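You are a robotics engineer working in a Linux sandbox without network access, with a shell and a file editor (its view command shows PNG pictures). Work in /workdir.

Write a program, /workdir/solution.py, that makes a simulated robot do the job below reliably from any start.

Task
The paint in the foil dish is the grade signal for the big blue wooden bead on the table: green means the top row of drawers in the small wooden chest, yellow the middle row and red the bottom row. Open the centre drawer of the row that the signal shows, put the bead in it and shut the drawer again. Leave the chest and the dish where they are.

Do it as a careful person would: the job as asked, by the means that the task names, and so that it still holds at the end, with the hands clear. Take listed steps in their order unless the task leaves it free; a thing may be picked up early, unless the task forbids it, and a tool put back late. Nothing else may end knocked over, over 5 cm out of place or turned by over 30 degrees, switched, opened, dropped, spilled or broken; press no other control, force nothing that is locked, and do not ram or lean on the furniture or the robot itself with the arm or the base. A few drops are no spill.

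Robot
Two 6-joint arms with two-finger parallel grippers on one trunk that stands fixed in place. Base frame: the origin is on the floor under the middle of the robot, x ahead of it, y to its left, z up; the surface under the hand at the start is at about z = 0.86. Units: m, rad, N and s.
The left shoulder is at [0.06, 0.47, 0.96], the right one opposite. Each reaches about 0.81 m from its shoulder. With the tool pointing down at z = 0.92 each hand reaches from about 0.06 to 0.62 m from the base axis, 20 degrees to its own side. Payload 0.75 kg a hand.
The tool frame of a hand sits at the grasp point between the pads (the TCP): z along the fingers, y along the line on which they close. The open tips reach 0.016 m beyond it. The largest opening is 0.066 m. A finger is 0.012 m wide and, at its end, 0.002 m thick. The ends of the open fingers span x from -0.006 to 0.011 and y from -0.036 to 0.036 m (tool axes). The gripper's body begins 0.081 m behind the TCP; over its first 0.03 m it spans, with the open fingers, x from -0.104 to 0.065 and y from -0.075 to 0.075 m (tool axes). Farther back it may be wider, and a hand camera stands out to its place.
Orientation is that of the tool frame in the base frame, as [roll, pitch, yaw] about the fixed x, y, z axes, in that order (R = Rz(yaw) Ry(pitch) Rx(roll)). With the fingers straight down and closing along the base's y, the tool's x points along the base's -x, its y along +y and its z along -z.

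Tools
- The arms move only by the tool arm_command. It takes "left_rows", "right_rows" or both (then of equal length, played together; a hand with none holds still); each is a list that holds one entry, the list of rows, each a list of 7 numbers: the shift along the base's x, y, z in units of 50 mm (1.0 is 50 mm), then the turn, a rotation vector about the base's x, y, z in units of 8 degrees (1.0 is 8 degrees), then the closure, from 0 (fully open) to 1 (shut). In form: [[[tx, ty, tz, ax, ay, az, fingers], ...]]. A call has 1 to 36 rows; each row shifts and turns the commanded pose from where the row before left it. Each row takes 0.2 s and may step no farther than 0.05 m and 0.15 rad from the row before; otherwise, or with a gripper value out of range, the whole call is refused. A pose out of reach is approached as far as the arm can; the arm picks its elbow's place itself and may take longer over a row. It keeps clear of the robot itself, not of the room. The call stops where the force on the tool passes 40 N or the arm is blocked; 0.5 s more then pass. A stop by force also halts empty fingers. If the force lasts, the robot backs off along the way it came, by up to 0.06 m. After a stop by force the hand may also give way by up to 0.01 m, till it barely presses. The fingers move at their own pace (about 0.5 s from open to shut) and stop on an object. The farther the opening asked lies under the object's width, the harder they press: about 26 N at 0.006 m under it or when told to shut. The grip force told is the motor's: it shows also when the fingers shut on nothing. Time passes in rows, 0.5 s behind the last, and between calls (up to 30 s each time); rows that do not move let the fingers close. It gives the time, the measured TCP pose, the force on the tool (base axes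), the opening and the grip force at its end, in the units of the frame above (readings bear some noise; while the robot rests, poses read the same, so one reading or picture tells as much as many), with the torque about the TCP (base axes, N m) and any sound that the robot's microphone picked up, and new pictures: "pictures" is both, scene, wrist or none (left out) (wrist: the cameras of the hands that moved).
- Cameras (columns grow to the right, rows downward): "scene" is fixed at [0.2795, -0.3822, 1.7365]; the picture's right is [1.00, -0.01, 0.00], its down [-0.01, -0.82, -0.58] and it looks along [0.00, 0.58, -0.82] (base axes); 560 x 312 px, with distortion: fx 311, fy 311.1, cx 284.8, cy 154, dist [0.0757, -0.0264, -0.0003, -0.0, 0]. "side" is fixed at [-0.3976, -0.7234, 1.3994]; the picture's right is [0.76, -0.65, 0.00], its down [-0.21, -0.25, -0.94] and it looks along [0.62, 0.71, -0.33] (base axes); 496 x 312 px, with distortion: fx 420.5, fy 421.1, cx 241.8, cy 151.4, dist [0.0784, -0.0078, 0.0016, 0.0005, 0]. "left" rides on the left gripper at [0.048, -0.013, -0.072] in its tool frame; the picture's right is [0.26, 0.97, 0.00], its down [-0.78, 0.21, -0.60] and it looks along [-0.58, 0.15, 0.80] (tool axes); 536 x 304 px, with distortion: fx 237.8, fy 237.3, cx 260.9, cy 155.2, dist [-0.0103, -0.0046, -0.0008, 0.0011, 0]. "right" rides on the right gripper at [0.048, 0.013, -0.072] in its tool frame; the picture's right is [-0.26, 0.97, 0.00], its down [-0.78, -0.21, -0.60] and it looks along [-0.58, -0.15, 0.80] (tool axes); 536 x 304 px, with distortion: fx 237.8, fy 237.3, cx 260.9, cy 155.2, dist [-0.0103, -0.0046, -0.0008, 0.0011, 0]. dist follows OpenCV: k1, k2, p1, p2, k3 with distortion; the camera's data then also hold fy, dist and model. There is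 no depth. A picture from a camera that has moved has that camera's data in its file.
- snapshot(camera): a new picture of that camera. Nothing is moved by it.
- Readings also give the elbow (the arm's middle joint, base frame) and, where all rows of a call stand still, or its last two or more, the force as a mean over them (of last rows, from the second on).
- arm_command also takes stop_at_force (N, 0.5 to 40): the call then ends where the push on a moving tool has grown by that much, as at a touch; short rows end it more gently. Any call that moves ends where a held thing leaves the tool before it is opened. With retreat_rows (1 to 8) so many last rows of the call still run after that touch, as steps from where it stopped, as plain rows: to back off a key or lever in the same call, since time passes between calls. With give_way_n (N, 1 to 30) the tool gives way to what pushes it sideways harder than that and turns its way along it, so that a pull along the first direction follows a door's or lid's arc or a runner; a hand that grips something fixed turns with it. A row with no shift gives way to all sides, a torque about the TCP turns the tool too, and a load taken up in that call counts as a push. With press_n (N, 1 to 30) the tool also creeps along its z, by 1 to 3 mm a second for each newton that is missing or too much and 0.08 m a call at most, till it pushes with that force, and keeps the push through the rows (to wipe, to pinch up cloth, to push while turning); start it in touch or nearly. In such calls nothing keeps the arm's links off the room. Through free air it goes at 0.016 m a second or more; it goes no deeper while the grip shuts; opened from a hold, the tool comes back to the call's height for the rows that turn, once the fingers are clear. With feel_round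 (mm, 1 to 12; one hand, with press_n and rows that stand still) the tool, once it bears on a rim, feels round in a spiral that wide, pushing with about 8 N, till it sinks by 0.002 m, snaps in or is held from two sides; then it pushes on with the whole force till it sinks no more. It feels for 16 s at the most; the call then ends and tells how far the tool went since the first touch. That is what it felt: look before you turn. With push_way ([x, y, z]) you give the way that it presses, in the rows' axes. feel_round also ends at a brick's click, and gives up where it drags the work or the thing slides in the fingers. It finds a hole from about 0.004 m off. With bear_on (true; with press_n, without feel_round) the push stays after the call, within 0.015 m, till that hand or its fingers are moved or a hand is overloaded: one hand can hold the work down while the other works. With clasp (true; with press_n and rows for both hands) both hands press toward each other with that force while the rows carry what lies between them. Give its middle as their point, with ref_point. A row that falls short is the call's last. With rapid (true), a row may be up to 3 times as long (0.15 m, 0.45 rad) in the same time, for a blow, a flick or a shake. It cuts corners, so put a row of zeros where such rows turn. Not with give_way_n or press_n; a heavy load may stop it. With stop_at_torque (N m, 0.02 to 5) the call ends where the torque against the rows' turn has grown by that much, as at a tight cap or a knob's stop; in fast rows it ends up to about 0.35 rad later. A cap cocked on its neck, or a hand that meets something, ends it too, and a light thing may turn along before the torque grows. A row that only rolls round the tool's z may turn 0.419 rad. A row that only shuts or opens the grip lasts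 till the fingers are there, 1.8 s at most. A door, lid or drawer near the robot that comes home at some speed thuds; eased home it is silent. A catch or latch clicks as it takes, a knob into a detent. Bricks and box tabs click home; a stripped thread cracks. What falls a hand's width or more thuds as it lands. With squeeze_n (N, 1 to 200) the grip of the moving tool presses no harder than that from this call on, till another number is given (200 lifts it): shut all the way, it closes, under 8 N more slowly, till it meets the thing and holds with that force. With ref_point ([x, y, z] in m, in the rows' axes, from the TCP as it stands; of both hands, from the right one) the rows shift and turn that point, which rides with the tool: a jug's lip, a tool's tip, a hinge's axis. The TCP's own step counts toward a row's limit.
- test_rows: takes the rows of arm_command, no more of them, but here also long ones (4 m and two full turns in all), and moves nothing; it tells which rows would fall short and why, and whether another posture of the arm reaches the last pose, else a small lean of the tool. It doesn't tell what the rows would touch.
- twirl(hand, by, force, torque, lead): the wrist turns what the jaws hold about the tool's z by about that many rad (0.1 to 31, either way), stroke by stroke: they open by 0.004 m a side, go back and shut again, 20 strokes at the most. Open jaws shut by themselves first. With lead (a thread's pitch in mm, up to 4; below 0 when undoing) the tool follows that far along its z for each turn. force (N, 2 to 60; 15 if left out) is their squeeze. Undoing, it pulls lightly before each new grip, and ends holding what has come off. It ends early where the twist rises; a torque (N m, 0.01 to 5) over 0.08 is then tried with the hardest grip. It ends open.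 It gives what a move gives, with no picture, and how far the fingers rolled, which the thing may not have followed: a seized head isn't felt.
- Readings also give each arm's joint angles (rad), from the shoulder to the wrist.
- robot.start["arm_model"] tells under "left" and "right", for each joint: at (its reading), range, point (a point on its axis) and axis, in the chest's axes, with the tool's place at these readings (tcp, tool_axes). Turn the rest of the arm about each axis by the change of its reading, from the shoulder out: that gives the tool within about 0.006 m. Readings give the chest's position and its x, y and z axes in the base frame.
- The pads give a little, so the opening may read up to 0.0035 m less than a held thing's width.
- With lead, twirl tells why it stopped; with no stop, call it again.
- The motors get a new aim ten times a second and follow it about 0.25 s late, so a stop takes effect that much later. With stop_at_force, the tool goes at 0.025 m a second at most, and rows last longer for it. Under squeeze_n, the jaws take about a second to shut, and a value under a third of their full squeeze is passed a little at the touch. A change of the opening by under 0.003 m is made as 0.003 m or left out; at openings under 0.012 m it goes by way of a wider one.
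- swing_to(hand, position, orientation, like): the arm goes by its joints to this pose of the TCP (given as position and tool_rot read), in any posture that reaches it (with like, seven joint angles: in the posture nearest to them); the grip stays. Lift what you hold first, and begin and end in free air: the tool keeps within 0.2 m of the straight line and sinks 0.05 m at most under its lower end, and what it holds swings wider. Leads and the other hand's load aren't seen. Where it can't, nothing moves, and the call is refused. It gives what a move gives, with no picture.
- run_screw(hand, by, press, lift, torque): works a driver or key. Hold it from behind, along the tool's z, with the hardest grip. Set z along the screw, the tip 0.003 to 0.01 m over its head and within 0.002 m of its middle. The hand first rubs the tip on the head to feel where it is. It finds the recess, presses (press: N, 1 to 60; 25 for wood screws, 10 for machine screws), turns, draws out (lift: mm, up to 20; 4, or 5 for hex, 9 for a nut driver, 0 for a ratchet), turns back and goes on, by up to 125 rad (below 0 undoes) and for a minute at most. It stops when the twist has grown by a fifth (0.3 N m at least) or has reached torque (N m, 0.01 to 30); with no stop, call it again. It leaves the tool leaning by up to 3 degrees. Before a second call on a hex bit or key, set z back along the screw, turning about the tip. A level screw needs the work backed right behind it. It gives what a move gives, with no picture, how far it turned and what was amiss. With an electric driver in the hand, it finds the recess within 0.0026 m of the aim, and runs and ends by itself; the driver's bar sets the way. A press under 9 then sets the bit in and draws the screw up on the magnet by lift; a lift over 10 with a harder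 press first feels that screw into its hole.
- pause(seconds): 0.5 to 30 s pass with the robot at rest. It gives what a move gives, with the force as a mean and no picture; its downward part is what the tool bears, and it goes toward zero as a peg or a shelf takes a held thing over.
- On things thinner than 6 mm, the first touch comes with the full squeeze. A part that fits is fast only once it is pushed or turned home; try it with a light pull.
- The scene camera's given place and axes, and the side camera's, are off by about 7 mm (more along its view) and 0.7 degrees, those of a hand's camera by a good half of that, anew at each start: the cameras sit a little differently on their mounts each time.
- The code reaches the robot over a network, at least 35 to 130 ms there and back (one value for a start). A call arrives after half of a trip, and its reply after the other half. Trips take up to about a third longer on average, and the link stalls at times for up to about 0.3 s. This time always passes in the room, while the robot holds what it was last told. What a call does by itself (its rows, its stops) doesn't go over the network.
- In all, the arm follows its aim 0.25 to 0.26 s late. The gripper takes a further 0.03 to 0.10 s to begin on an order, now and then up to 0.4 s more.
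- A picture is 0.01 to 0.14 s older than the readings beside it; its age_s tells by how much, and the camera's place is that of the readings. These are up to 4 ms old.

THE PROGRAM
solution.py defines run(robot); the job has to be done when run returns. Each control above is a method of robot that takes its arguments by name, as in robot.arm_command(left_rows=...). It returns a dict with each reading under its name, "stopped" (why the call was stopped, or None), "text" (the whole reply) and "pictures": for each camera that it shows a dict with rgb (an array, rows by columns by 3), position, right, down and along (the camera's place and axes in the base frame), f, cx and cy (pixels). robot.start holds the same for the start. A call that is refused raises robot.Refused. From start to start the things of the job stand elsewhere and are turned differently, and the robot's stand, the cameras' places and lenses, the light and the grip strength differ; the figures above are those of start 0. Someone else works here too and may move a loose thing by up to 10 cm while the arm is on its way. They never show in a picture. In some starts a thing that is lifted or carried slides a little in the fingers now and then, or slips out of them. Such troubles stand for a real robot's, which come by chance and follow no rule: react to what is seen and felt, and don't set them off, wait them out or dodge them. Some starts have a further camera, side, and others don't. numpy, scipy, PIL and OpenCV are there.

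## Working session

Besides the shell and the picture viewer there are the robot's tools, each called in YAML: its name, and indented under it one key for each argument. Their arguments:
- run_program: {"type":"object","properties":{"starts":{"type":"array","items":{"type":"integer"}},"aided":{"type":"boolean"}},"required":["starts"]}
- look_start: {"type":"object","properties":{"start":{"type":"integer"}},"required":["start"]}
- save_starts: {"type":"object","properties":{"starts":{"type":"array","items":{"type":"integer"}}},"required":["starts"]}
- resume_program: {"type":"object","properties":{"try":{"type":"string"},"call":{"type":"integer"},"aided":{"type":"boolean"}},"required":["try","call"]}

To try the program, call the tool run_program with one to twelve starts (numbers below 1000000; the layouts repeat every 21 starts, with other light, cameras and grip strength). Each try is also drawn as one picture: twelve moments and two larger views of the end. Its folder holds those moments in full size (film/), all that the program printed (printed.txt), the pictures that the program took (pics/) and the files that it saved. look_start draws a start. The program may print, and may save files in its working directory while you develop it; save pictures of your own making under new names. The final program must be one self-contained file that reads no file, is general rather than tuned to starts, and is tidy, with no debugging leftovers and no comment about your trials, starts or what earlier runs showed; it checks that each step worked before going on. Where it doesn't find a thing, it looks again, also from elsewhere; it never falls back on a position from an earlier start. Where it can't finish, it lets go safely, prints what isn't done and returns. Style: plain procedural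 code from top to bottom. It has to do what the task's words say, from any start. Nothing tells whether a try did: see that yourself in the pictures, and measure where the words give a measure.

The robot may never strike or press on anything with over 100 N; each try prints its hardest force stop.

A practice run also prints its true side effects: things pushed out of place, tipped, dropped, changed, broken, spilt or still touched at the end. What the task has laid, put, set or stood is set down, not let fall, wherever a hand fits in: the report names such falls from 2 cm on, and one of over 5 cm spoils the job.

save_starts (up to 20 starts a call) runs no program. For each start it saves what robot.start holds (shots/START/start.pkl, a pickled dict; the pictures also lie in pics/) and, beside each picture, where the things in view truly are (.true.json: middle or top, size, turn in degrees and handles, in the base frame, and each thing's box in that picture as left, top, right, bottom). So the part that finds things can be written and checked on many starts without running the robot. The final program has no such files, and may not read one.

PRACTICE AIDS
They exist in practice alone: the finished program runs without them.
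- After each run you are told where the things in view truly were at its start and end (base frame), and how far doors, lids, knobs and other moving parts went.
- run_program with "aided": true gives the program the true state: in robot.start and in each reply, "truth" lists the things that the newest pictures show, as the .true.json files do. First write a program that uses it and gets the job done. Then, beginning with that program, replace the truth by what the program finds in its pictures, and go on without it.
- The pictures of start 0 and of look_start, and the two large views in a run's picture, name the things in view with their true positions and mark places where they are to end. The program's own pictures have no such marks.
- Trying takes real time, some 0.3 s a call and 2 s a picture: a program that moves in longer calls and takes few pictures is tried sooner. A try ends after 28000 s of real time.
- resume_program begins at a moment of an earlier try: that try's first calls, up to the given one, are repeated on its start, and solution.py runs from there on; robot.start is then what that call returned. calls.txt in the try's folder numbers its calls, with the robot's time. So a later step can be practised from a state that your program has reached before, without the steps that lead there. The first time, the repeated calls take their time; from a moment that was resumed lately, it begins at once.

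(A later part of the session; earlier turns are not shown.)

run_program:
  starts: [4,21,30,7]

```text
start 4: the program ran to its end; ended at 55 s after 45 calls; force stops 0; side effects: spools drawer was changed; picture: runs/006_start4/film.png
truly, at the start (base frame, m): blanks drawer middle [0.535, 0.04, 0.949], slid to 0.0 (shut 0.0, open 0.11); big bead middle [0.34, -0.16, 0.868], turned 180.0 degrees; badges drawer middle [0.535, -0.084, 1.013], slid to 0.0 (shut 0.0, open 0.11); pegs drawer middle [0.535, -0.084, 0.949], slid to 0.0 (shut 0.0, open 0.11); beads drawer middle [0.535, 0.04, 1.013], slid to 0.0 (shut 0.0, open 0.11); foil dish middle [0.35, -0.34, 0.872], turned 180.0 degrees; erasers drawer middle [0.535, -0.084, 0.885], slid to 0.0 (shut 0.0, open 0.11); glue stick cap middle [0.54, -0.32, 0.943], turned -90.0 degrees; small wooden chest middle [0.54, 0.04, 0.959], turned 180.0 degrees; pictures drawer middle [0.535, 0.164, 1.013], slid to 0.0 (shut 0.0, open 0.11); flower painting middle [0.555, 0.32, 0.86], turned -169.0 degrees; glue stick middle [0.54, -0.32, 0.904], turned -90.0 degrees; blunt pencil middle [0.558, -0.223, 0.864], turned -91.0 degrees; spools drawer middle [0.535, 0.04, 0.885], slid to 0.0 (shut 0.0, open 0.11); buttons drawer middle [0.535, 0.164, 0.949], slid to 0.0 (shut 0.0, open 0.11); blunt pencil middle [0.578, -0.191, 0.864], turned -97.0 degrees
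truly, at the end (base frame, m): blanks drawer middle [0.535, 0.04, 0.949], slid to 0.0 (shut 0.0, open 0.11); big bead middle [0.361, -0.075, 0.868], turned -179.0 degrees; thread spool middle [0.428, 0.008, 0.888], turned 180.0 degrees; thread spool middle [0.42, 0.04, 0.888], turned 180.0 degrees; spools drawer middle [0.434, 0.04, 0.885], slid to 0.1006 (shut 0.0, open 0.11); thread spool middle [0.425, 0.072, 0.888], turned 180.0 degrees; badges drawer middle [0.535, -0.084, 1.013], slid to 0.0 (shut 0.0, open 0.11); pegs drawer middle [0.535, -0.084, 0.949], slid to 0.0 (shut 0.0, open 0.11); erasers drawer middle [0.535, -0.084, 0.885], slid to 0.0 (shut 0.0, open 0.11); beads drawer middle [0.535, 0.04, 1.013], slid to 0.0 (shut 0.0, open 0.11); foil dish middle [0.35, -0.34, 0.872], turned 180.0 degrees; small wooden chest middle [0.54, 0.04, 0.959], turned 180.0 degrees; blunt pencil middle [0.558, -0.223, 0.864], turned -91.0 degrees; pictures drawer middle [0.535, 0.164, 1.013], slid to 0.0 (shut 0.0, open 0.11); buttons drawer middle [0.535, 0.164, 0.949], slid to 0.0 (shut 0.0, open 0.11); glue stick cap middle [0.54, -0.32, 0.943], turned -90.0 degrees
truly, parts that move: blanks drawer slides from 0 (shut) to 110 (open) mm: 0 at the start, 0 to 0 on the way, 0 at the end; badges drawer slides from 0 (shut) to 110 (open) mm: 0 at the start, 0 to 0 on the way, 0 at the end; pegs drawer slides from 0 (shut) to 110 (open) mm: 0 at the start, 0 to 0 on the way, 0 at the end; beads drawer slides from 0 (shut) to 110 (open) mm: 0 at the start, 0 to 0 on the way, 0 at the end; erasers drawer slides from 0 (shut) to 110 (open) mm: 0 at the start, 0 to 0 on the way, 0 at the end; pictures drawer slides from 0 (shut) to 110 (open) mm: 0 at the start, 0 to 0 on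 the way, 0 at the end; spools drawer slides from 0 (shut) to 110 (open) mm: 0 at the start, 0 to 100.6 on the way, 100.6 at the end; buttons drawer slides from 0 (shut) to 110 (open) mm: 0 at the start, 0 to 0 on the way, 0 at the end
mount [ 5.4  4.7 -3.9]
mount [-1.1  2.1 -1.5]
  look 9 7 shift [ -5.9 -14.7   5.3] twist [ 0.1 -4.2 -4.3]
  look 11 7 shift [-15.  -22.2   4.3] twist [ 2.  -2.4 -6.3]
  look 13 2 shift [-15.  -22.2   4.3] twist [ 2.  -2.4 -6.3]
0.00038372516713301046
15 pre t 18.2 p [0.4168 0.0398 0.8917] lag [-4.4  3.7 -3.4] F [-6.8, 13.9, 3.6] w 0.066 0.0 None []
16 near t 19.4 p [0.4431 0.0393 0.8907] lag [-4.1  3.2 -4.4] F [-7.7, 14.3, 3.5] w 0.066 0.1 None []
0.0012013208440039972
17 at t 20.1 p [0.446  0.0398 0.8906] lag [-4.4  3.  -5.1] F [-7.0, 13.0, 3.1] w 0.066 0.1 None []
  look 18 1 shift [-15.  -22.2   4.3] twist [ 2.  -2.4 -6.3]
19 grip t 22.6 p [0.4464 0.0394 0.8908] lag [-4.   2.6 -4.9] F [-8.1, 13.7, 4.2] w 0.017 27.4 None []
20 pull t 23.9 p [0.4325 0.0391 0.8905] lag [ 4.1  2.3 -5.2] F [9.3, -13.2, 1.4] w 0.017 26.4 None []
21 pull t 25.3 p [0.4105 0.0393 0.8902] lag [ 4.1  2.5 -5.5] F [9.9, -13.0, 2.3] w 0.017 27.2 None []
22 pull t 26.7 p [0.389  0.0395 0.8898] lag [ 4.6  2.7 -5.9] F [7.4, -10.5, 0.7] w 0.017 27.1 None []
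23 pull t 28.0 p [0.366  0.0397 0.8896] lag [ 3.6  2.9 -6.1] F [7.3, -13.2, 0.3] w 0.017 27.2 None []
24 pull t 29.4 p [0.3451 0.0397 0.8894] lag [ 4.7  2.9 -6.3] F [6.4, -12.0, 0.2] w 0.017 27.0 None []
25 open t 31.0 p [0.3391 0.0394 0.8863] lag [-1.3  2.6 -9.4] F [2.0, -6.1, -1.0] w 0.0658 0.0 None []
  look 29 6 shift [ -6.4 -15.3   5. ] twist [ 0.4 -4.  -5.1]
  look 31 3 shift [-2.2 -9.6 -0.7] twist [ 0.3 -4.5 -3.5]
  look 33 3 shift [ -0.7 -10.4   0.1] twist [ 0.8 -4.5 -3.9]
  look 35 3 shift [-15.8   4.4   1. ] twist [ 0.3 -8.8 -3.2]
44 low t 53.3 p [ 0.334  -0.1524  0.8824] lag [-4.3  3.8 -6.7] F [-6.7, 19.4, 1.4] w 0.0447 0.1 None []

start 21: the program ran to its end; ended at 54 s after 45 calls; force stops 0; side effects: spools drawer was changed; picture: runs/006_start21/film.png
truly, at the start (base frame, m): blanks drawer middle [0.535, 0.04, 0.949], slid to 0.0 (shut 0.0, open 0.11); big bead middle [0.34, -0.16, 0.868], turned 180.0 degrees; badges drawer middle [0.535, -0.084, 1.013], slid to 0.0 (shut 0.0, open 0.11); beads drawer middle [0.535, 0.04, 1.013], slid to 0.0 (shut 0.0, open 0.11); pegs drawer middle [0.535, -0.084, 0.949], slid to 0.0 (shut 0.0, open 0.11); foil dish middle [0.35, -0.34, 0.872], turned 180.0 degrees; small wooden chest middle [0.54, 0.04, 0.959], turned 180.0 degrees; erasers drawer middle [0.535, -0.084, 0.885], slid to 0.0 (shut 0.0, open 0.11); glue stick cap middle [0.54, -0.32, 0.943], turned -90.0 degrees; pictures drawer middle [0.535, 0.164, 1.013], slid to 0.0 (shut 0.0, open 0.11); spools drawer middle [0.535, 0.04, 0.885], slid to 0.0 (shut 0.0, open 0.11); flower painting middle [0.555, 0.32, 0.86], turned -169.0 degrees; blunt pencil middle [0.558, -0.223, 0.864], turned -91.0 degrees; glue stick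 middle [0.54, -0.32, 0.904], turned -90.0 degrees; blunt pencil middle [0.578, -0.191, 0.864], turned -97.0 degrees; buttons drawer middle [0.535, 0.164, 0.949], slid to 0.0 (shut 0.0, open 0.11)
truly, at the end (base frame, m): blanks drawer middle [0.535, 0.039, 0.949], slid to 0.0 (shut 0.0, open 0.11); big bead middle [0.34, -0.16, 0.868], turned 180.0 degrees; thread spool middle [0.429, 0.007, 0.888], turned -180.0 degrees; thread spool middle [0.421, 0.039, 0.888], turned -180.0 degrees; spools drawer middle [0.436, 0.039, 0.885], slid to 0.0994 (shut 0.0, open 0.11); thread spool middle [0.426, 0.071, 0.888], turned -180.0 degrees; pegs drawer middle [0.535, -0.085, 0.949], slid to 0.0 (shut 0.0, open 0.11); badges drawer middle [0.535, -0.085, 1.013], slid to 0.0 (shut 0.0, open 0.11); erasers drawer middle [0.535, -0.085, 0.885], slid to 0.0 (shut 0.0, open 0.11); foil dish middle [0.35, -0.34, 0.872], turned 180.0 degrees; beads drawer middle [0.535, 0.039, 1.013], slid to 0.0 (shut 0.0, open 0.11); small wooden chest middle [0.54, 0.039, 0.959], turned -180.0 degrees; blunt pencil middle [0.558, -0.223, 0.864], turned -91.0 degrees; blunt pencil middle [0.578, -0.191, 0.864], turned -97.0 degrees; glue stick cap middle [0.54, -0.32, 0.943], turned -90.0 degrees; blunt pencil middle [0.571, -0.259, 0.864], turned -82.0 degrees
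truly, parts that move: blanks drawer slides from 0 (shut) to 110 (open) mm: 0 at the start, 0 to 0 on the way, 0 at the end; badges drawer slides from 0 (shut) to 110 (open) mm: 0 at the start, 0 to 0 on the way, 0 at the end; beads drawer slides from 0 (shut) to 110 (open) mm: 0 at the start, 0 to 0 on the way, 0 at the end; pegs drawer slides from 0 (shut) to 110 (open) mm: 0 at the start, 0 to 0 on the way, 0 at the end; erasers drawer slides from 0 (shut) to 110 (open) mm: 0 at the start, 0 to 0 on the way, 0 at the end; pictures drawer slides from 0 (shut) to 110 (open) mm: 0 at the start, 0 to 0 on the way, 0 at the end; spools drawer slides from 0 (shut) to 110 (open) mm: 0 at the start, 0 to 99.4 on the way, 99.4 at the end; buttons drawer slides from 0 (shut) to 110 (open) mm: 0 at the start, 0 to 0 on the way, 0 at the end
mount [-8.8 -4.7 12.2]
mount [-1.1 -1.7 -5.7]
  look 9 8 shift [-3.6 -0.7  0.9] twist [-0.5  2.7 -2.1]
  look 11 7 shift [-3.6  1.6 -1.1] twist [ 0.2  2.4 -0.8]
  look 13 2 shift [-3.6  1.6 -1.1] twist [ 0.2  2.4 -0.8]
0.00016318116826894393
15 pre t 18.3 p [0.417  0.0399 0.8915] lag [-4.5  2.7 -4.1] F [-7.8, 15.1, 3.4] w 0.0659 0.0 None []
16 near t 19.4 p [0.4426 0.0404 0.8907] lag [-4.9  3.2 -4.9] F [-9.4, 14.3, 2.4] w 0.0659 0.2 None []
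0.0009436403267883938
17 at t 20.2 p [0.4461 0.0396 0.891 ] lag [-5.   2.7 -5.2] F [-9.5, 14.8, 3.0] w 0.0659 0.0 None []
  look 18 2 shift [-3.6  1.6 -1.1] twist [ 0.2  2.4 -0.8]
19 grip t 22.6 p [0.4473 0.0394 0.8907] lag [-3.8  2.5 -5.5] F [-8.0, 12.0, 3.5] w 0.0168 33.1 None []
20 pull t 23.9 p [0.436  0.0395 0.8908] lag [ 6.9  2.6 -5.4] F [13.8, -16.7, 1.1] w 0.0168 32.9 None []
21 pull t 25.3 p [0.4126 0.0396 0.8907] lag [ 5.5  2.7 -5.5] F [11.8, -17.5, 0.1] w 0.0168 32.8 None []
22 pull t 26.6 p [0.3914 0.0394 0.8904] lag [ 6.3  2.5 -5.8] F [12.9, -15.5, 0.5] w 0.0168 32.9 None []
23 pull t 28.0 p [0.3702 0.0395 0.8904] lag [ 7.1  2.6 -5.8] F [10.6, -17.2, 0.5] w 0.0168 33.0 None []
24 pull t 29.4 p [0.3469 0.0394 0.8905] lag [ 5.8  2.5 -5.7] F [10.5, -16.3, -1.0] w 0.0168 32.6 None []
25 open t 30.7 p [0.3398 0.0407 0.8853] lag [ -1.3   3.8 -10.9] F [1.7, -9.9, -2.9] w 0.0659 0.1 None []
  look 29 5 shift [-3.6 -2.3  1.4] twist [-1.1  2.3 -1.7]
  look 31 4 shift [-2.1 -2.8  3.3] twist [-2.6  1.4 -2.3]
  look 33 4 shift [-2.  -3.4  3.7] twist [-2.7  1.8 -2. ]
  look 35 1 shift [-2.  -3.4  3.7] twist [-2.7  1.8 -2. ]
44 low t 52.4 p [ 0.3361 -0.1539  0.8836] lag [-2.2  2.3 -5.5] F [-11.7, 24.3, 2.4] w 0.0449 0.0 None []

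start 30: the program ran to its end; ended at 55 s after 45 calls; force stops 0; side effects: spools drawer was changed; picture: runs/006_start30/film.png
truly, at the start (base frame, m): blanks drawer middle [0.535, 0.04, 0.949], slid to 0.0 (shut 0.0, open 0.11); big bead middle [0.34, -0.16, 0.868], turned 180.0 degrees; badges drawer middle [0.535, -0.084, 1.013], slid to 0.0 (shut 0.0, open 0.11); beads drawer middle [0.535, 0.04, 1.013], slid to 0.0 (shut 0.0, open 0.11); pegs drawer middle [0.535, -0.084, 0.949], slid to 0.0 (shut 0.0, open 0.11); small wooden chest middle [0.54, 0.04, 0.959], turned 180.0 degrees; foil dish middle [0.35, -0.34, 0.872], turned 180.0 degrees; erasers drawer middle [0.535, -0.084, 0.885], slid to 0.0 (shut 0.0, open 0.11); pictures drawer middle [0.535, 0.164, 1.013], slid to 0.0 (shut 0.0, open 0.11); glue stick cap middle [0.54, -0.32, 0.943], turned -90.0 degrees; spools drawer middle [0.535, 0.04, 0.885], slid to 0.0 (shut 0.0, open 0.11); flower painting middle [0.555, 0.32, 0.86], turned -169.0 degrees; blunt pencil middle [0.558, -0.223, 0.864], turned -91.0 degrees; glue stick middle [0.54, -0.32, 0.904], turned -90.0 degrees; buttons drawer middle [0.535, 0.164, 0.949], slid to 0.0 (shut 0.0, open 0.11); blunt pencil middle [0.578, -0.191, 0.864], turned -97.0 degrees
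truly, at the end (base frame, m): blanks drawer middle [0.535, 0.04, 0.949], slid to 0.0 (shut 0.0, open 0.11); big bead middle [0.34, -0.16, 0.868], turned 180.0 degrees; spools drawer middle [0.436, 0.04, 0.885], slid to 0.0991 (shut 0.0, open 0.11); thread spool middle [0.426, 0.072, 0.888], turned 180.0 degrees; badges drawer middle [0.535, -0.084, 1.013], slid to 0.0 (shut 0.0, open 0.11); pegs drawer middle [0.535, -0.084, 0.949], slid to 0.0 (shut 0.0, open 0.11); erasers drawer middle [0.535, -0.084, 0.885], slid to 0.0 (shut 0.0, open 0.11); beads drawer middle [0.535, 0.04, 1.013], slid to 0.0 (shut 0.0, open 0.11); foil dish middle [0.35, -0.34, 0.872], turned 180.0 degrees; small wooden chest middle [0.54, 0.04, 0.959], turned 180.0 degrees; blunt pencil middle [0.558, -0.223, 0.864], turned -91.0 degrees; blunt pencil middle [0.578, -0.191, 0.864], turned -97.0 degrees; glue stick cap middle [0.54, -0.32, 0.943], turned -90.0 degrees; blunt pencil middle [0.571, -0.259, 0.864], turned -82.0 degrees; pictures drawer middle [0.535, 0.164, 1.013], slid to 0.0 (shut 0.0, open 0.11); glue stick middle [0.54, -0.32, 0.904], turned -90.0 degrees
truly, parts that move: blanks drawer slides from 0 (shut) to 110 (open) mm: 0 at the start, 0 to 0 on the way, 0 at the end; badges drawer slides from 0 (shut) to 110 (open) mm: 0 at the start, 0 to 0 on the way, 0 at the end; beads drawer slides from 0 (shut) to 110 (open) mm: 0 at the start, 0 to 0 on the way, 0 at the end; pegs drawer slides from 0 (shut) to 110 (open) mm: 0 at the start, 0 to 0 on the way, 0 at the end; erasers drawer slides from 0 (shut) to 110 (open) mm: 0 at the start, 0 to 0 on the way, 0 at the end; pictures drawer slides from 0 (shut) to 110 (open) mm: 0 at the start, 0 to 0 on the way, 0 at the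 end; spools drawer slides from 0 (shut) to 110 (open) mm: 0 at the start, 0 to 99.1 on the way, 99.1 at the end; buttons drawer slides from 0 (shut) to 110 (open) mm: 0 at the start, 0 to 0 on the way, 0 at the end
mount [ 5.6 -0.4 -9.9]
mount [ 1.5  0.4 -3. ]
  look 9 7 shift [-1.2 -0.3 -1.5] twist [-1.3  0.8  1.1]
  look 11 6 shift [ 0.2  1.8 -1.5] twist [-1.5  0.8  1.4]
  look 13 2 shift [ 0.2  1.8 -1.5] twist [-1.5  0.8  1.4]
0.0007477269154105942
15 pre t 18.6 p [0.4173 0.0406 0.8913] lag [-5.   5.5 -5.5] F [-9.0, 14.5, 3.7] w 0.066 0.1 None []
16 near t 19.8 p [0.4443 0.0401 0.8913] lag [-4.   5.  -5.5] F [-9.3, 15.1, 2.6] w 0.066 0.1 None []
0.0009232402846202571
17 at t 20.6 p [0.4463 0.0405 0.8918] lag [-4.2  5.6 -5.1] F [-9.5, 16.3, 2.3] w 0.066 0.0 None []
  look 18 1 shift [ 0.2  1.8 -1.5] twist [-1.5  0.8  1.4]
19 grip t 23.1 p [0.4469 0.0403 0.8913] lag [-3.6  5.4 -5.6] F [-12.0, 21.4, 3.3] w 0.0168 33.6 None []
20 pull t 24.4 p [0.4345 0.0407 0.8912] lag [ 6.   5.8 -5.7] F [12.3, -14.4, 1.9] w 0.0168 33.5 None []
21 pull t 25.8 p [0.4123 0.0402 0.8913] lag [ 5.8  5.3 -5.6] F [10.2, -13.8, 1.7] w 0.0168 33.0 None []
22 pull t 27.2 p [0.3917 0.0404 0.8911] lag [ 7.2  5.5 -5.8] F [9.5, -12.1, 1.7] w 0.0168 33.2 None []
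23 pull t 28.6 p [0.3704 0.0404 0.8912] lag [ 7.9  5.5 -5.7] F [9.5, -12.5, 0.7] w 0.0168 32.6 None []
24 pull t 30.0 p [0.3475 0.0403 0.8912] lag [ 7.   5.4 -5.7] F [8.7, -12.3, 1.5] w 0.0168 32.9 None []
25 open t 31.4 p [0.3402 0.0384 0.8888] lag [-0.3  3.5 -8.1] F [2.5, -9.1, -1.2] w 0.0658 0.1 None []
  look 29 5 shift [-1.2  0.4  0. ] twist [-1.4  1.   1.3]
  look 31 3 shift [-0.6 -0.7  0.7] twist [-1.2  0.7  1.2]
  look 33 3 shift [-0.8 -2.1  0.5] twist [-1.2  0.5  1.7]
  look 35 3 shift [3.7 8.2 1.4] twist [-1.8  2.1  0.6]
44 low t 53.8 p [ 0.3349 -0.1503  0.8819] lag [-3.4  6.  -7.2] F [-9.4, 19.1, 2.1] w 0.0448 0.0 None []

start 7: the program ran to its end; ended at 58 s after 49 calls; force stops 0; side effects: spools drawer was changed; picture: runs/006_start7/film.png
truly, at the start (base frame, m): blanks drawer middle [0.535, 0.04, 0.949], slid to 0.0 (shut 0.0, open 0.11); big bead middle [0.34, -0.16, 0.868], turned -180.0 degrees; badges drawer middle [0.535, -0.084, 1.013], slid to 0.0 (shut 0.0, open 0.11); pictures drawer middle [0.535, 0.164, 1.013], slid to 0.0 (shut 0.0, open 0.11); beads drawer middle [0.535, 0.04, 1.013], slid to 0.0 (shut 0.0, open 0.11); pegs drawer middle [0.535, -0.084, 0.949], slid to 0.0 (shut 0.0, open 0.11); foil dish middle [0.35, -0.34, 0.872], turned -180.0 degrees; buttons drawer middle [0.535, 0.164, 0.949], slid to 0.0 (shut 0.0, open 0.11); glue stick cap middle [0.54, -0.32, 0.943], turned -90.0 degrees; small wooden chest middle [0.54, 0.04, 0.959], turned -180.0 degrees; erasers drawer middle [0.535, -0.084, 0.885], slid to 0.0 (shut 0.0, open 0.11); glue stick middle [0.54, -0.32, 0.904], turned -90.0 degrees; corks drawer middle [0.535, 0.164, 0.885], slid to 0.0 (shut 0.0, open 0.11); spools drawer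 middle [0.535, 0.04, 0.885], slid to 0.0 (shut 0.0, open 0.11); blunt pencil middle [0.558, -0.222, 0.864], turned -91.0 degrees; blunt pencil middle [0.578, -0.191, 0.864], turned -97.0 degrees
truly, at the end (base frame, m): blanks drawer middle [0.535, 0.04, 0.949], slid to 0.0 (shut 0.0, open 0.11); big bead middle [0.34, -0.16, 0.868], turned -180.0 degrees; thread spool middle [0.428, 0.008, 0.888], turned -180.0 degrees; thread spool middle [0.42, 0.04, 0.888], turned -180.0 degrees; spools drawer middle [0.435, 0.04, 0.885], slid to 0.1003 (shut 0.0, open 0.11); thread spool middle [0.425, 0.072, 0.888], turned -180.0 degrees; badges drawer middle [0.535, -0.084, 1.013], slid to 0.0 (shut 0.0, open 0.11); pegs drawer middle [0.535, -0.084, 0.949], slid to 0.0 (shut 0.0, open 0.11); erasers drawer middle [0.535, -0.084, 0.885], slid to 0.0 (shut 0.0, open 0.11); beads drawer middle [0.535, 0.04, 1.013], slid to 0.0 (shut 0.0, open 0.11); foil dish middle [0.35, -0.34, 0.872], turned -180.0 degrees; small wooden chest middle [0.54, 0.04, 0.959], turned -180.0 degrees; blunt pencil middle [0.558, -0.222, 0.864], turned -91.0 degrees; blunt pencil middle [0.578, -0.191, 0.864], turned -97.0 degrees; glue stick cap middle [0.54, -0.32, 0.943], turned -90.0 degrees; blunt pencil middle [0.571, -0.258, 0.864], turned -82.0 degrees
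truly, parts that move: blanks drawer slides from 0 (shut) to 110 (open) mm: 0 at the start, 0 to 0 on the way, 0 at the end; badges drawer slides from 0 (shut) to 110 (open) mm: 0 at the start, 0 to 0 on the way, 0 at the end; pictures drawer slides from 0 (shut) to 110 (open) mm: 0 at the start, 0 to 0 on the way, 0 at the end; beads drawer slides from 0 (shut) to 110 (open) mm: 0 at the start, 0 to 0 on the way, 0 at the end; pegs drawer slides from 0 (shut) to 110 (open) mm: 0 at the start, 0 to 0 on the way, 0 at the end; buttons drawer slides from 0 (shut) to 110 (open) mm: 0 at the start, 0 to 0 on the way, 0 at the end; erasers drawer slides from 0 (shut) to 110 (open) mm: 0 at the start, 0 to 0 on the way, 0 at the end; corks drawer slides from 0 (shut) to 110 (open) mm: 0 at the start, 0 to 0 on the way, 0 at the end
mount [-0.6  0.4 -2.6]
mount [  9.2  -2.1 -10.9]
  look 9 8 shift [ 3.1 -7.1  6.7] twist [ 4.6 -3.5 -7. ]
  look 11 7 shift [ -5.3 -15.2   7.2] twist [ 7.1 -3.1 -7. ]
  look 13 4 shift [ -5.4 -16.1   6.7] twist [ 7.5 -2.7 -7.2]
0.000882463825888768
18 pre t 20.0 p [0.4177 0.0397 0.8913] lag [-0.2  5.2  2.6] F [2.5, -4.6, 3.9] w 0.066 0.1 None []
19 near t 21.2 p [0.438  0.0411 0.8884] lag [-5.9  6.6 -0.3] F [-8.1, 14.6, 3.1] w 0.066 0.0 None []
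0.0008770866476801981
21 at t 22.8 p [0.4473 0.0394 0.8918] lag [-4.5  5.9  2. ] F [-7.1, 10.9, 3.7] w 0.066 0.1 None []
  look 22 2 shift [ -5.4 -16.1   6.7] twist [ 7.5 -2.7 -7.2]
23 grip t 25.1 p [0.4484 0.04   0.8903] lag [-3.4  6.5  0.5] F [-5.4, 7.2, 3.4] w 0.0168 23.2 None []
24 pull t 26.5 p [0.4343 0.0398 0.8903] lag [4.5 6.3 0.5] F [11.5, -13.9, 1.2] w 0.0168 23.1 None []
25 pull t 27.9 p [0.4132 0.0398 0.8901] lag [5.4 6.3 0.3] F [10.2, -13.8, 2.1] w 0.0168 22.2 None []
26 pull t 29.3 p [0.3931 0.0397 0.8902] lag [7.3 6.2 0.4] F [10.5, -11.6, 0.7] w 0.0168 22.9 None []
27 pull t 30.7 p [0.3719 0.0397 0.8901] lag [8.1 6.2 0.3] F [9.7, -11.7, 2.0] w 0.0168 22.9 None []
28 pull t 32.1 p [0.3488 0.0398 0.8902] lag [7.  6.3 0.4] F [7.9, -12.0, 0.9] w 0.0168 23.0 None []
29 open t 33.5 p [0.3419 0.0397 0.8866] lag [ 0.1  6.2 -3.2] F [1.6, -5.2, -1.1] w 0.066 0.2 None []
  look 33 4 shift [ 2.  -9.1  5.7] twist [ 5.  -3.1 -7.5]
  look 35 2 shift [ 2.  -9.1  5.7] twist [ 5.  -3.1 -7.5]
  look 37 3 shift [ 3.5 -4.2  0.6] twist [ 3.3 -2.8 -8.1]
  look 39 2 shift [ 3.5 -4.2  0.6] twist [ 3.3 -2.8 -8.1]
48 low t 56.1 p [ 0.3334 -0.1479  0.8854] lag [-4.9  8.3 -3.7] F [-9.4, 23.4, 0.0] w 0.0448 0.1 None []
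```

```bash
cd /workdir && ls -la . src runs && cat src/a_head.py src/b_cam.py
```

```text
.:
total 116
drwxr-xr-x  8 agent agent  4096 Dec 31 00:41 .
drwxr-xr-x 22 root  root   4096 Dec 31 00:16 ..
-rw-r--r--  1 agent agent   807 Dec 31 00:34 dbg.py
-rw-r--r--  1 agent agent  1321 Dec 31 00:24 e1.py
-rw-r--r--  1 agent agent  1136 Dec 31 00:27 e2.py
-rw-r--r--  1 agent agent  2968 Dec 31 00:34 e3.py
-rw-r--r--  1 agent agent  2820 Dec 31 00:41 e4.py
-rw-r--r--  1 agent agent  1895 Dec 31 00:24 lib0.py
-rw-r--r--  1 agent agent   800 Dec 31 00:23 mont.py
drwxr-xr-x  2 agent agent  4096 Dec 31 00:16 pics
drwxr-xr-x  9 agent agent  4096 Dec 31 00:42 runs
drwxr-xr-x 42 agent agent  4096 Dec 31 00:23 shots
-rw-r--r--  1 agent agent   597 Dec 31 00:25 showlog.py
-rw-r--r--  1 agent agent 20166 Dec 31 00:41 solution.py
drwxr-xr-x  2 agent agent  4096 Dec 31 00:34 src
drwxr-xr-x  3 agent agent  4096 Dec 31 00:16 start0
-rw-r--r--  1 agent agent   866 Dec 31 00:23 summ.py
-rw-r--r--  1 agent agent  2601 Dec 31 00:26 t1.py
-rw-r--r--  1 agent agent  1230 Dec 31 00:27 t2.py
-rw-r--r--  1 agent agent  1392 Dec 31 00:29 t3.py
-rw-r--r--  1 agent agent  4176 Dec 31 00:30 t4.py
-rw-r--r--  1 agent agent  1043 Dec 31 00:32 t5.py
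-rw-r--r--  1 agent agent  3000 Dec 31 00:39 t6.py
drwxr-xr-x  2 agent agent  4096 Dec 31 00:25 v

runs:
total 36
drwxr-xr-x 9 agent agent 4096 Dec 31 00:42 .
drwxr-xr-x 8 agent agent 4096 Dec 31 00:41 ..
drwxr-xr-x 4 agent agent 4096 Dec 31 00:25 003_start2
drwxr-xr-x 4 agent agent 4096 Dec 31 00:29 004_start2
drwxr-xr-x 4 agent agent 4096 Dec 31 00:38 005_start3
drwxr-xr-x 4 agent agent 4096 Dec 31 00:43 006_start21
drwxr-xr-x 4 agent agent 4096 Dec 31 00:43 006_start30
drwxr-xr-x 4 agent agent 4096 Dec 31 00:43 006_start4
drwxr-xr-x 4 agent agent 4096 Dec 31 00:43 006_start7

src:
total 28
drwxr-xr-x 2 agent agent 4096 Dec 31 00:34 .
drwxr-xr-x 8 agent agent 4096 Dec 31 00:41 ..
-rw-r--r-- 1 agent agent 2486 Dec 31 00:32 a_head.py
-rw-r--r-- 1 agent agent 3663 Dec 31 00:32 b_cam.py
-rw-r--r-- 1 agent agent 6301 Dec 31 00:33 c_chest.py
-rw-r--r-- 1 agent agent 4089 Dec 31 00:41 f_move.py
"""Put the blue bead into the centre drawer of the row that the paint in the dish shows.

The chest frame has its origin on the table under the middle of the chest's front,
x into the chest, y to the left and z up. Lengths are in metres.
"""
from types import SimpleNamespace

import cv2
import numpy as np
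from scipy.ndimage import map_coordinates
from scipy.optimize import least_squares
from scipy.spatial.transform import Rotation

TABLE_Z = 0.86
HANDS = ("left", "right")
SIDE = {"left": 1.0, "right": -1.0}
ROW_OF_COLOUR = {"red": 0, "yellow": 1, "green": 2}

# The things of the job.
CHEST_DEPTH, CHEST_WIDTH, CHEST_HEIGHT = 0.150, 0.378, 0.198
COLUMN_PITCH = 0.124
ROW_Z = (0.035, 0.099, 0.163)
LABEL_WIDTH, LABEL_HEIGHT, LABEL_RISE = 0.060, 0.016, 0.0135
KNOB_OUT, KNOB_DROP, KNOB_RADIUS = 0.014, 0.010, 0.008
BEAD_RADIUS, BEAD_HALF_HEIGHT = 0.010, 0.008
DISH_RADIUS, DISH_HEIGHT, PAINT_RADIUS = 0.062, 0.024, 0.045

# The hand, in its tool frame. FINGER_OUTLINE is the open fingertip as the hand's camera sees it.
FINGER_OUTLINE = np.array([[-0.013, 0.036, -0.015], [-0.002, 0.033, 0.016],
                           [0.008, 0.0332, 0.016], [0.013, 0.046, -0.010]])
FULL_OPENING = 0.066
WRIST_BACK = 0.20
DOWN = np.diag([-1.0, 1.0, -1.0])


# ---------------------------------------------------------------- geometry

def turn(vector):
    return Rotation.from_rotvec(vector).as_matrix()


def turn_vector(matrix):
    return Rotation.from_matrix(matrix).as_rotvec()


def about_z(angle):
    return turn([0.0, 0.0, angle])


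def unit(vectors):
    return vectors / np.linalg.norm(vectors, axis=-1, keepdims=True)


def grid(*axes):
    return np.stack(np.meshgrid(*axes, indexing="ij"), -1)


def attitude(lean=0.0, toward=0.0, yaw=0.0):
    """Tool axes (degrees): fingers down and turned by yaw, then leant toward a heading."""
    lean, toward, yaw = np.radians([lean, toward, yaw])
    return turn(lean * np.array([np.sin(toward), -np.cos(toward), 0.0])) @ about_z(yaw) @ DOWN


def lean_and_yaw(hand, axes):
    """Splits tool axes into a lean (rotation vector) and a yaw within the wrist's range."""
    axis = np.cross([0.0, 0.0, -1.0], axes[:, 2])
    sine = np.linalg.norm(axis)
    lean = axis * np.arctan2(sine, -axes[2, 2]) / max(sine, 1e-9)
    flat = turn(-lean) @ axes @ DOWN
    middle = -SIDE[hand] * np.radians(50)
    yaw = (np.arctan2(flat[1, 0], flat[0, 0]) - middle + np.pi) % (2 * np.pi) - np.pi + middle
    return np.array([lean[0], lean[1], yaw])


# ---------------------------------------------------------------- cameras

def make_view(picture, place, axes):
    return SimpleNamespace(
        rgb=picture["rgb"].astype(np.float32), place=place, axes=axes,
        focal=np.array([picture["f"], picture.get("fy", picture["f"])]),
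        centre=np.array([picture["cx"], picture["cy"]]),
        dist=np.array(picture.get("dist", np.zeros(5)), float))


def reported_view(picture):
    axes = np.array([picture["right"], picture["down"], picture["along"]]).T
    return make_view(picture, np.array(picture["position"]), turn(turn_vector(axes)))


def moved_view(view, place, axes):
    return SimpleNamespace(**{**vars(view), "place": place, "axes": axes})


def project(view, points):
    """Pixels of points; those behind the camera or far to its side land outside the picture."""
    local = (points - view.place) @ view.axes
    depth = np.maximum(local[..., 2], 1e-6)
    x, y = np.clip(local[..., 0] / depth, -1.6, 1.6), np.clip(local[..., 1] / depth, -1.6, 1.6)
    k1, k2, p1, p2, k3 = view.dist
    r2 = x * x + y * y
    gain = 1 + r2 * (k1 + r2 * (k2 + r2 * k3))
    bent = np.stack([x * gain + 2 * p1 * x * y + p2 * (r2 + 2 * x * x),
                     y * gain + 2 * p2 * x * y + p1 * (r2 + 2 * y * y)], -1)
    return np.where((local[..., 2] > 1e-3)[..., None], bent * view.focal + view.centre, -1000.0)


def rays(view, pixels):
    flat = ((np.asarray(pixels, float) - view.centre) / view.focal).reshape(-1, 1, 2)
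    flat = cv2.undistortPoints(flat, np.eye(3), view.dist).reshape(-1, 2)
    return unit(np.c_[flat, np.ones(len(flat))]) @ view.axes.T


def sample(image, pixels, outside=0.0):
    return map_coordinates(image, [pixels[..., 1], pixels[..., 0]], order=1, cval=outside)


def outline_samples(view, points, tangents):
    """Pixels of outline points and the unit normals to the outline there."""
    pixels = project(view, points)
    along = project(view, points + 1e-4 * unit(tangents)) - pixels
    along /= np.maximum(np.linalg.norm(along, axis=-1, keepdims=True), 1e-9)
    return pixels, np.stack([along[..., 1], -along[..., 0]], -1)


def hue_saturation_value(view):
    hsv = cv2.cvtColor(cv2.GaussianBlur(view.rgb, (0, 0), 0.8), cv2.COLOR_RGB2HSV)
    return hsv[..., 0], hsv[..., 1], hsv[..., 2]


def ramp(values, low, high):
    return np.clip((values - low) / (high - low), 0.0, 1.0)


def fit_mount(views):
    """The camera's true place in the tool frame, from the dark outline of the open fingers."""
    points, tangents = [], []
    for side in (1, -1):
        corners = FINGER_OUTLINE * [1, side, 1]
        for first, shares in ((0, np.linspace(0, 0.95, 12)), (1, np.linspace(0.2, 0.8, 6)),
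                              (2, np.linspace(0.05, 1, 12))):
            edge = corners[first + 1] - corners[first]
            points += [corners[first] + share * edge for share in shares]
            tangents += [side * edge] * len(shares)
    points = np.array(points)
    normals = outline_samples(views[0], points, np.array(tangents))[1]
    images = [np.sqrt(cv2.GaussianBlur(view.rgb.max(2), (0, 0), 0.7)) for view in views]
    shift = np.zeros(3)
    for span, count, gap in ((0.018, 25, 3.0), (0.0024, 13, 1.2), (0.0006, 7, 1.0)):
        shifts = shift + grid(*[np.linspace(-span, span, count)] * 3).reshape(-1, 3)
        pixels = project(views[0], points - shifts[:, None])
        contrast = sum(np.tanh((sample(image, pixels + gap * normals)
                                - sample(image, pixels - gap * normals)) / 4).mean(1)
                       for image in images)
        shift = shifts[contrast.argmax()]
    return views[0].place + shift
```

```bash
cd /workdir && cat src/c_chest.py src/f_move.py
```

```text
# ---------------------------------------------------------------- seeing the chest

def find_chest(views):
    """Rough chest poses (origin, yaw), best first: boxes that look like wood in all views."""
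    cell = 0.01
    xs, ys = np.arange(0.15, 1.0, cell), np.arange(-0.8, 0.8, cell)
    points = grid(xs, ys, TABLE_Z + np.linspace(0.015, CHEST_HEIGHT - 0.01, 8))
    votes = np.zeros(points.shape[:2], np.float32)
    for view in views:
        hue, saturation, value = hue_saturation_value(view)
        wood = ramp(hue, 20, 27) * ramp(hue, 66, 58) * ramp(saturation, 0.25, 0.45)
        unknown = ramp(saturation * value, 30, 15) * np.maximum(ramp(value, 75, 50), ramp(value, 235, 250))
        votes += sample((3 * wood - 2) * (1 - unknown), project(view, points)).mean(2)
    offsets = grid(*[np.arange(-22, 23) * cell] * 2)
    found = []
    for yaw in np.radians(np.arange(-75, 76, 3)):
        local = np.abs(offsets @ about_z(yaw)[:2, :2])
        box = (ramp(local[..., 0] - CHEST_DEPTH / 2, cell / 2, -cell / 2)
               * ramp(local[..., 1] - CHEST_WIDTH / 2, cell / 2, -cell / 2))
        score = cv2.filter2D(votes, -1, box / box.sum(), borderType=cv2.BORDER_CONSTANT)
        i, j = np.unravel_index(score.argmax(), score.shape)
        origin = np.array([xs[i], ys[j], TABLE_Z]) - about_z(yaw)[:, 0] * CHEST_DEPTH / 2
        found.append((score[i, j], origin, yaw))
    score, origin, yaw = max(found, key=lambda item: item[0])
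    return (origin, yaw) if score > 0 else None


def whiteness(view):
    """High on the paper labels, lit or shaded; low on wood and on the dark fingers."""
    return np.clip(view.rgb[..., 2] / (view.rgb[..., 0] + 40), 0.3, 0.8)


def label_outline(cells, out=0.0):
    """Points and tangents round the labels of (column, row) cells, and the cell of each point."""
    corners = np.array([[0, -1, -1], [0, 1, -1], [0, 1, 1], [0, -1, 1], [0, -1, -1]]) \
        * [0, LABEL_WIDTH / 2, LABEL_HEIGHT / 2]
    points, tangents, owners = [], [], []
    for column, row in cells:
        middle = np.array([-out, column * COLUMN_PITCH, ROW_Z[row] + LABEL_RISE])
        for start, end, count, margin in zip(corners, corners[1:], (10, 4, 10, 4), (0.06, 0.25) * 2):
            for share in np.linspace(margin, 1 - margin, count):
                points.append(middle + start + share * (end - start))
                tangents.append(end - start)
                owners.append((column, row))
    return np.array(points), np.array(tangents), np.array(owners)


def label_edges(view, points, tangents, reach):
    """Where paper meets wood within reach pixels of each outline point, and which were found."""
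    pixels, normals = outline_samples(view, points, tangents)
    steps = np.arange(-reach, reach + 0.01, 0.25)
    lines = pixels[:, None] + steps[:, None] * normals[:, None]
    outward = normals[:, None]
    blue = np.sqrt(cv2.GaussianBlur(view.rgb[..., 2], (0, 0), 0.6))
    white = cv2.GaussianBlur(whiteness(view), (0, 0), 0.6)
    inside, beyond = sample(white, lines - 2 * outward, np.nan), sample(white, lines + 2 * outward, np.nan)
    red = sample(view.rgb[..., 0], lines + 2 * outward) / (1 + sample(view.rgb[..., 0], lines - 2 * outward))
    paper_on_wood = (inside - beyond > 0.08) & (inside > 0.45) & (red > 0.4)
    drop = (sample(blue, lines - 0.75 * outward) - sample(blue, lines + 0.75 * outward)) * paper_on_wood
    best = drop.argmax(1)
    found = (drop.max(1) > 0.3) & (best > 0) & (best < len(steps) - 1)
    return pixels + steps[best][:, None] * normals, normals, found


def align_labels(view, cells, spread):
    """Shifts a view (chest frame) till the grid of labels matches best, within spread of it."""
    cell = 0.002
    ys, zs = np.arange(-0.19, 0.19, cell), np.arange(0.0, 0.2, cell)
    front = grid(ys, zs)
    pattern = np.zeros(front.shape[:2], np.float32)
    for column, row in cells:
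        away = np.abs(front - [column * COLUMN_PITCH, ROW_Z[row] + LABEL_RISE]) \
            - [LABEL_WIDTH / 2, LABEL_HEIGHT / 2]
        paper, border = away.max(-1) < 0, np.abs(away.max(-1) - 0.005) < 0.004
        pattern += paper / paper.sum() - border / border.sum()
    pad = int(spread / cell)
    wide = grid([0.0], ys[0] + np.arange(-pad, len(ys) + pad) * cell,
                zs[0] + np.arange(-pad, len(zs) + pad) * cell)[0]
    white, middle = whiteness(view), np.array([0.0, 0.0, ROW_Z[1]])
    best_score, best = -np.inf, view
    for depth, roll, yaw in grid(*[np.linspace(-1, 1, n) for n in (5, 5, 3)]).reshape(-1, 3) * spread:
        twist = turn([1.3 * roll, 0.0, 1.6 * yaw])
        place = middle + twist @ (view.place - middle) + [0.45 * depth, 0, 0]
        trial = moved_view(view, place, twist @ view.axes)
        flat = sample(white, project(trial, wide), 0.4).astype(np.float32)
        score = cv2.matchTemplate(flat, pattern, cv2.TM_CCORR)
        i, j = np.unravel_index(score.argmax(), score.shape)
        if score[i, j] > best_score:
            best_score = score[i, j]
            best = moved_view(trial, place - np.array([0, i - pad, j - pad]) * cell, trial.axes)
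    return best


def fit_labels(view, cells, spread):
    """The true pose of a view (chest frame) from the labels, and the cells that bear it out."""
    points, tangents, owners = label_outline(cells)
    fitted = align_labels(view, cells, spread)
    start = fitted

    def pose(change):
        return moved_view(view, start.place + change[:3], turn(change[3:6]) @ start.axes)

    def misfit(change):
        gaps = ((project(pose(change), points) - edges) * normals).sum(1) + change[6]
        drift = np.r_[(start.place + change[:3] - view.place) / (0.5 * spread),
                      turn_vector(turn(change[3:6]) @ start.axes @ view.axes.T) / (1.5 * spread), change[6]]
        return np.r_[gaps * found, 0.5 * drift]

    change = np.zeros(7)
    for reach in (6.0, 4.0, 2.5, 2.0):
        edges, normals, found = label_edges(fitted, points, tangents, reach)
        change = least_squares(misfit, change, loss="cauchy", f_scale=reach / 4,
                               x_scale=[0.001] * 3 + [0.005] * 3 + [1]).x
        fitted = pose(change)
    good = found & (np.abs(misfit(change)[:len(points)]) < 0.9)
    return fitted, [cell for cell in cells if good[(owners == cell).all(1)].sum() >= 9]


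# ---------------------------------------------------------------- moving

def read_pose(state, hand):
    return (np.array(state.reading[f"{hand}_position"]),
            Rotation.from_euler("xyz", state.reading[f"{hand}_tool_rot"]).as_matrix())


def true_pose(state, hand):
    """The hand's reading, less the error that its camera last showed it to have."""
    place, axes = read_pose(state, hand)
    return place - state.shift[hand], state.twist[hand].T @ axes


def opening_of(state, hand):
    return state.reading[f"{hand}_width"]


def send(state, hand, rows, **options):
    """Plays rows; says whether they ran to their end."""
    for first in range(0, len(rows), 36):
        state.reading = state.robot.arm_command(**{f"{hand}_rows": [rows[first:first + 36]]}, **options)
        if state.reading["stopped"] or "out of reach" in state.reading["text"]:
            state.aim[hand] = read_pose(state, hand)
            return False
    return True


def command(state, hand, place, axes, step=0.03, **options):
    """Leads the hand's commanded pose straight to a new one."""
    start, start_axes = state.aim[hand]
    first, last = lean_and_yaw(hand, start_axes), lean_and_yaw(hand, axes)
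    sweep = np.linalg.norm((last - first)[:2]) + abs(last[2] - first[2])
    count = max(1, int(np.ceil(max(np.linalg.norm(place - start) / step, sweep / 0.14))))
    rows, before = [], start_axes
    for share in np.arange(1, count + 1) / count:
        between = first + share * (last - first)
        now = turn([between[0], between[1], 0.0]) @ about_z(between[2]) @ DOWN
        rows.append([*((place - start) / count / 0.05).tolist(),
                     *(np.degrees(turn_vector(now @ before.T)) / 8).tolist(), state.closure[hand]])
        before = now
    state.aim[hand] = (place, axes)
    return send(state, hand, rows, **options)


def move(state, hand, place, axes=None, step=0.03, **options):
    """Moves the hand to a true pose, as nearly as its soft joints follow."""
    axes = state.aim[hand][1] if axes is None else state.twist[hand] @ axes
    return command(state, hand, place + state.shift[hand], axes, step, **options)


def nudge(state, hand, by, step=0.01, **options):
    place, axes = state.aim[hand]
    return command(state, hand, place + by, axes, step, **options)


def settle(state, hand, place, within=0.0015, tries=5):
    """Takes up what the soft joints leave of the way to a true place."""
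    for _ in range(tries):
        miss = place - true_pose(state, hand)[0]
        lead = state.aim[hand][0] + miss - (place + state.shift[hand])
        if np.linalg.norm(miss) < within or np.linalg.norm(lead) > 0.025:
            break
        nudge(state, hand, 0.85 * miss)
    return np.linalg.norm(place - true_pose(state, hand)[0])


def set_fingers(state, hand, opening, **options):
    state.closure[hand] = float(1 - opening / FULL_OPENING)
    send(state, hand, [[0.0] * 6 + [state.closure[hand]]] * 2, **options)


def hand_view(state, hand):
    place, axes = true_pose(state, hand)
    picture = state.robot.snapshot(camera=hand)["pictures"][hand]
    return make_view(picture, place + axes @ state.mount[hand][0], axes @ state.mount[hand][1])


def look(state, hand):
    """Lets the hand come to rest and takes a picture with its camera."""
    send(state, hand, [[0.0] * 6 + [state.closure[hand]]], pictures="wrist")
    place, axes = true_pose(state, hand)
    return make_view(state.reading["pictures"][hand], place + axes @ state.mount[hand][0],
                     axes @ state.mount[hand][1])


def new_state(robot):
    state = SimpleNamespace(robot=robot, reading=robot.start, aim={}, closure={}, mount={}, shift={},
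                            twist={}, origin=None, heading=None)
    for hand in HANDS:
        place, axes = state.aim[hand] = read_pose(state, hand)
        camera = reported_view(robot.start["pictures"][hand])
        state.mount[hand] = (axes.T @ (camera.place - place), axes.T @ camera.axes)
        state.closure[hand], state.shift[hand], state.twist[hand] = 0.0, np.zeros(3), np.eye(3)
    return state
```

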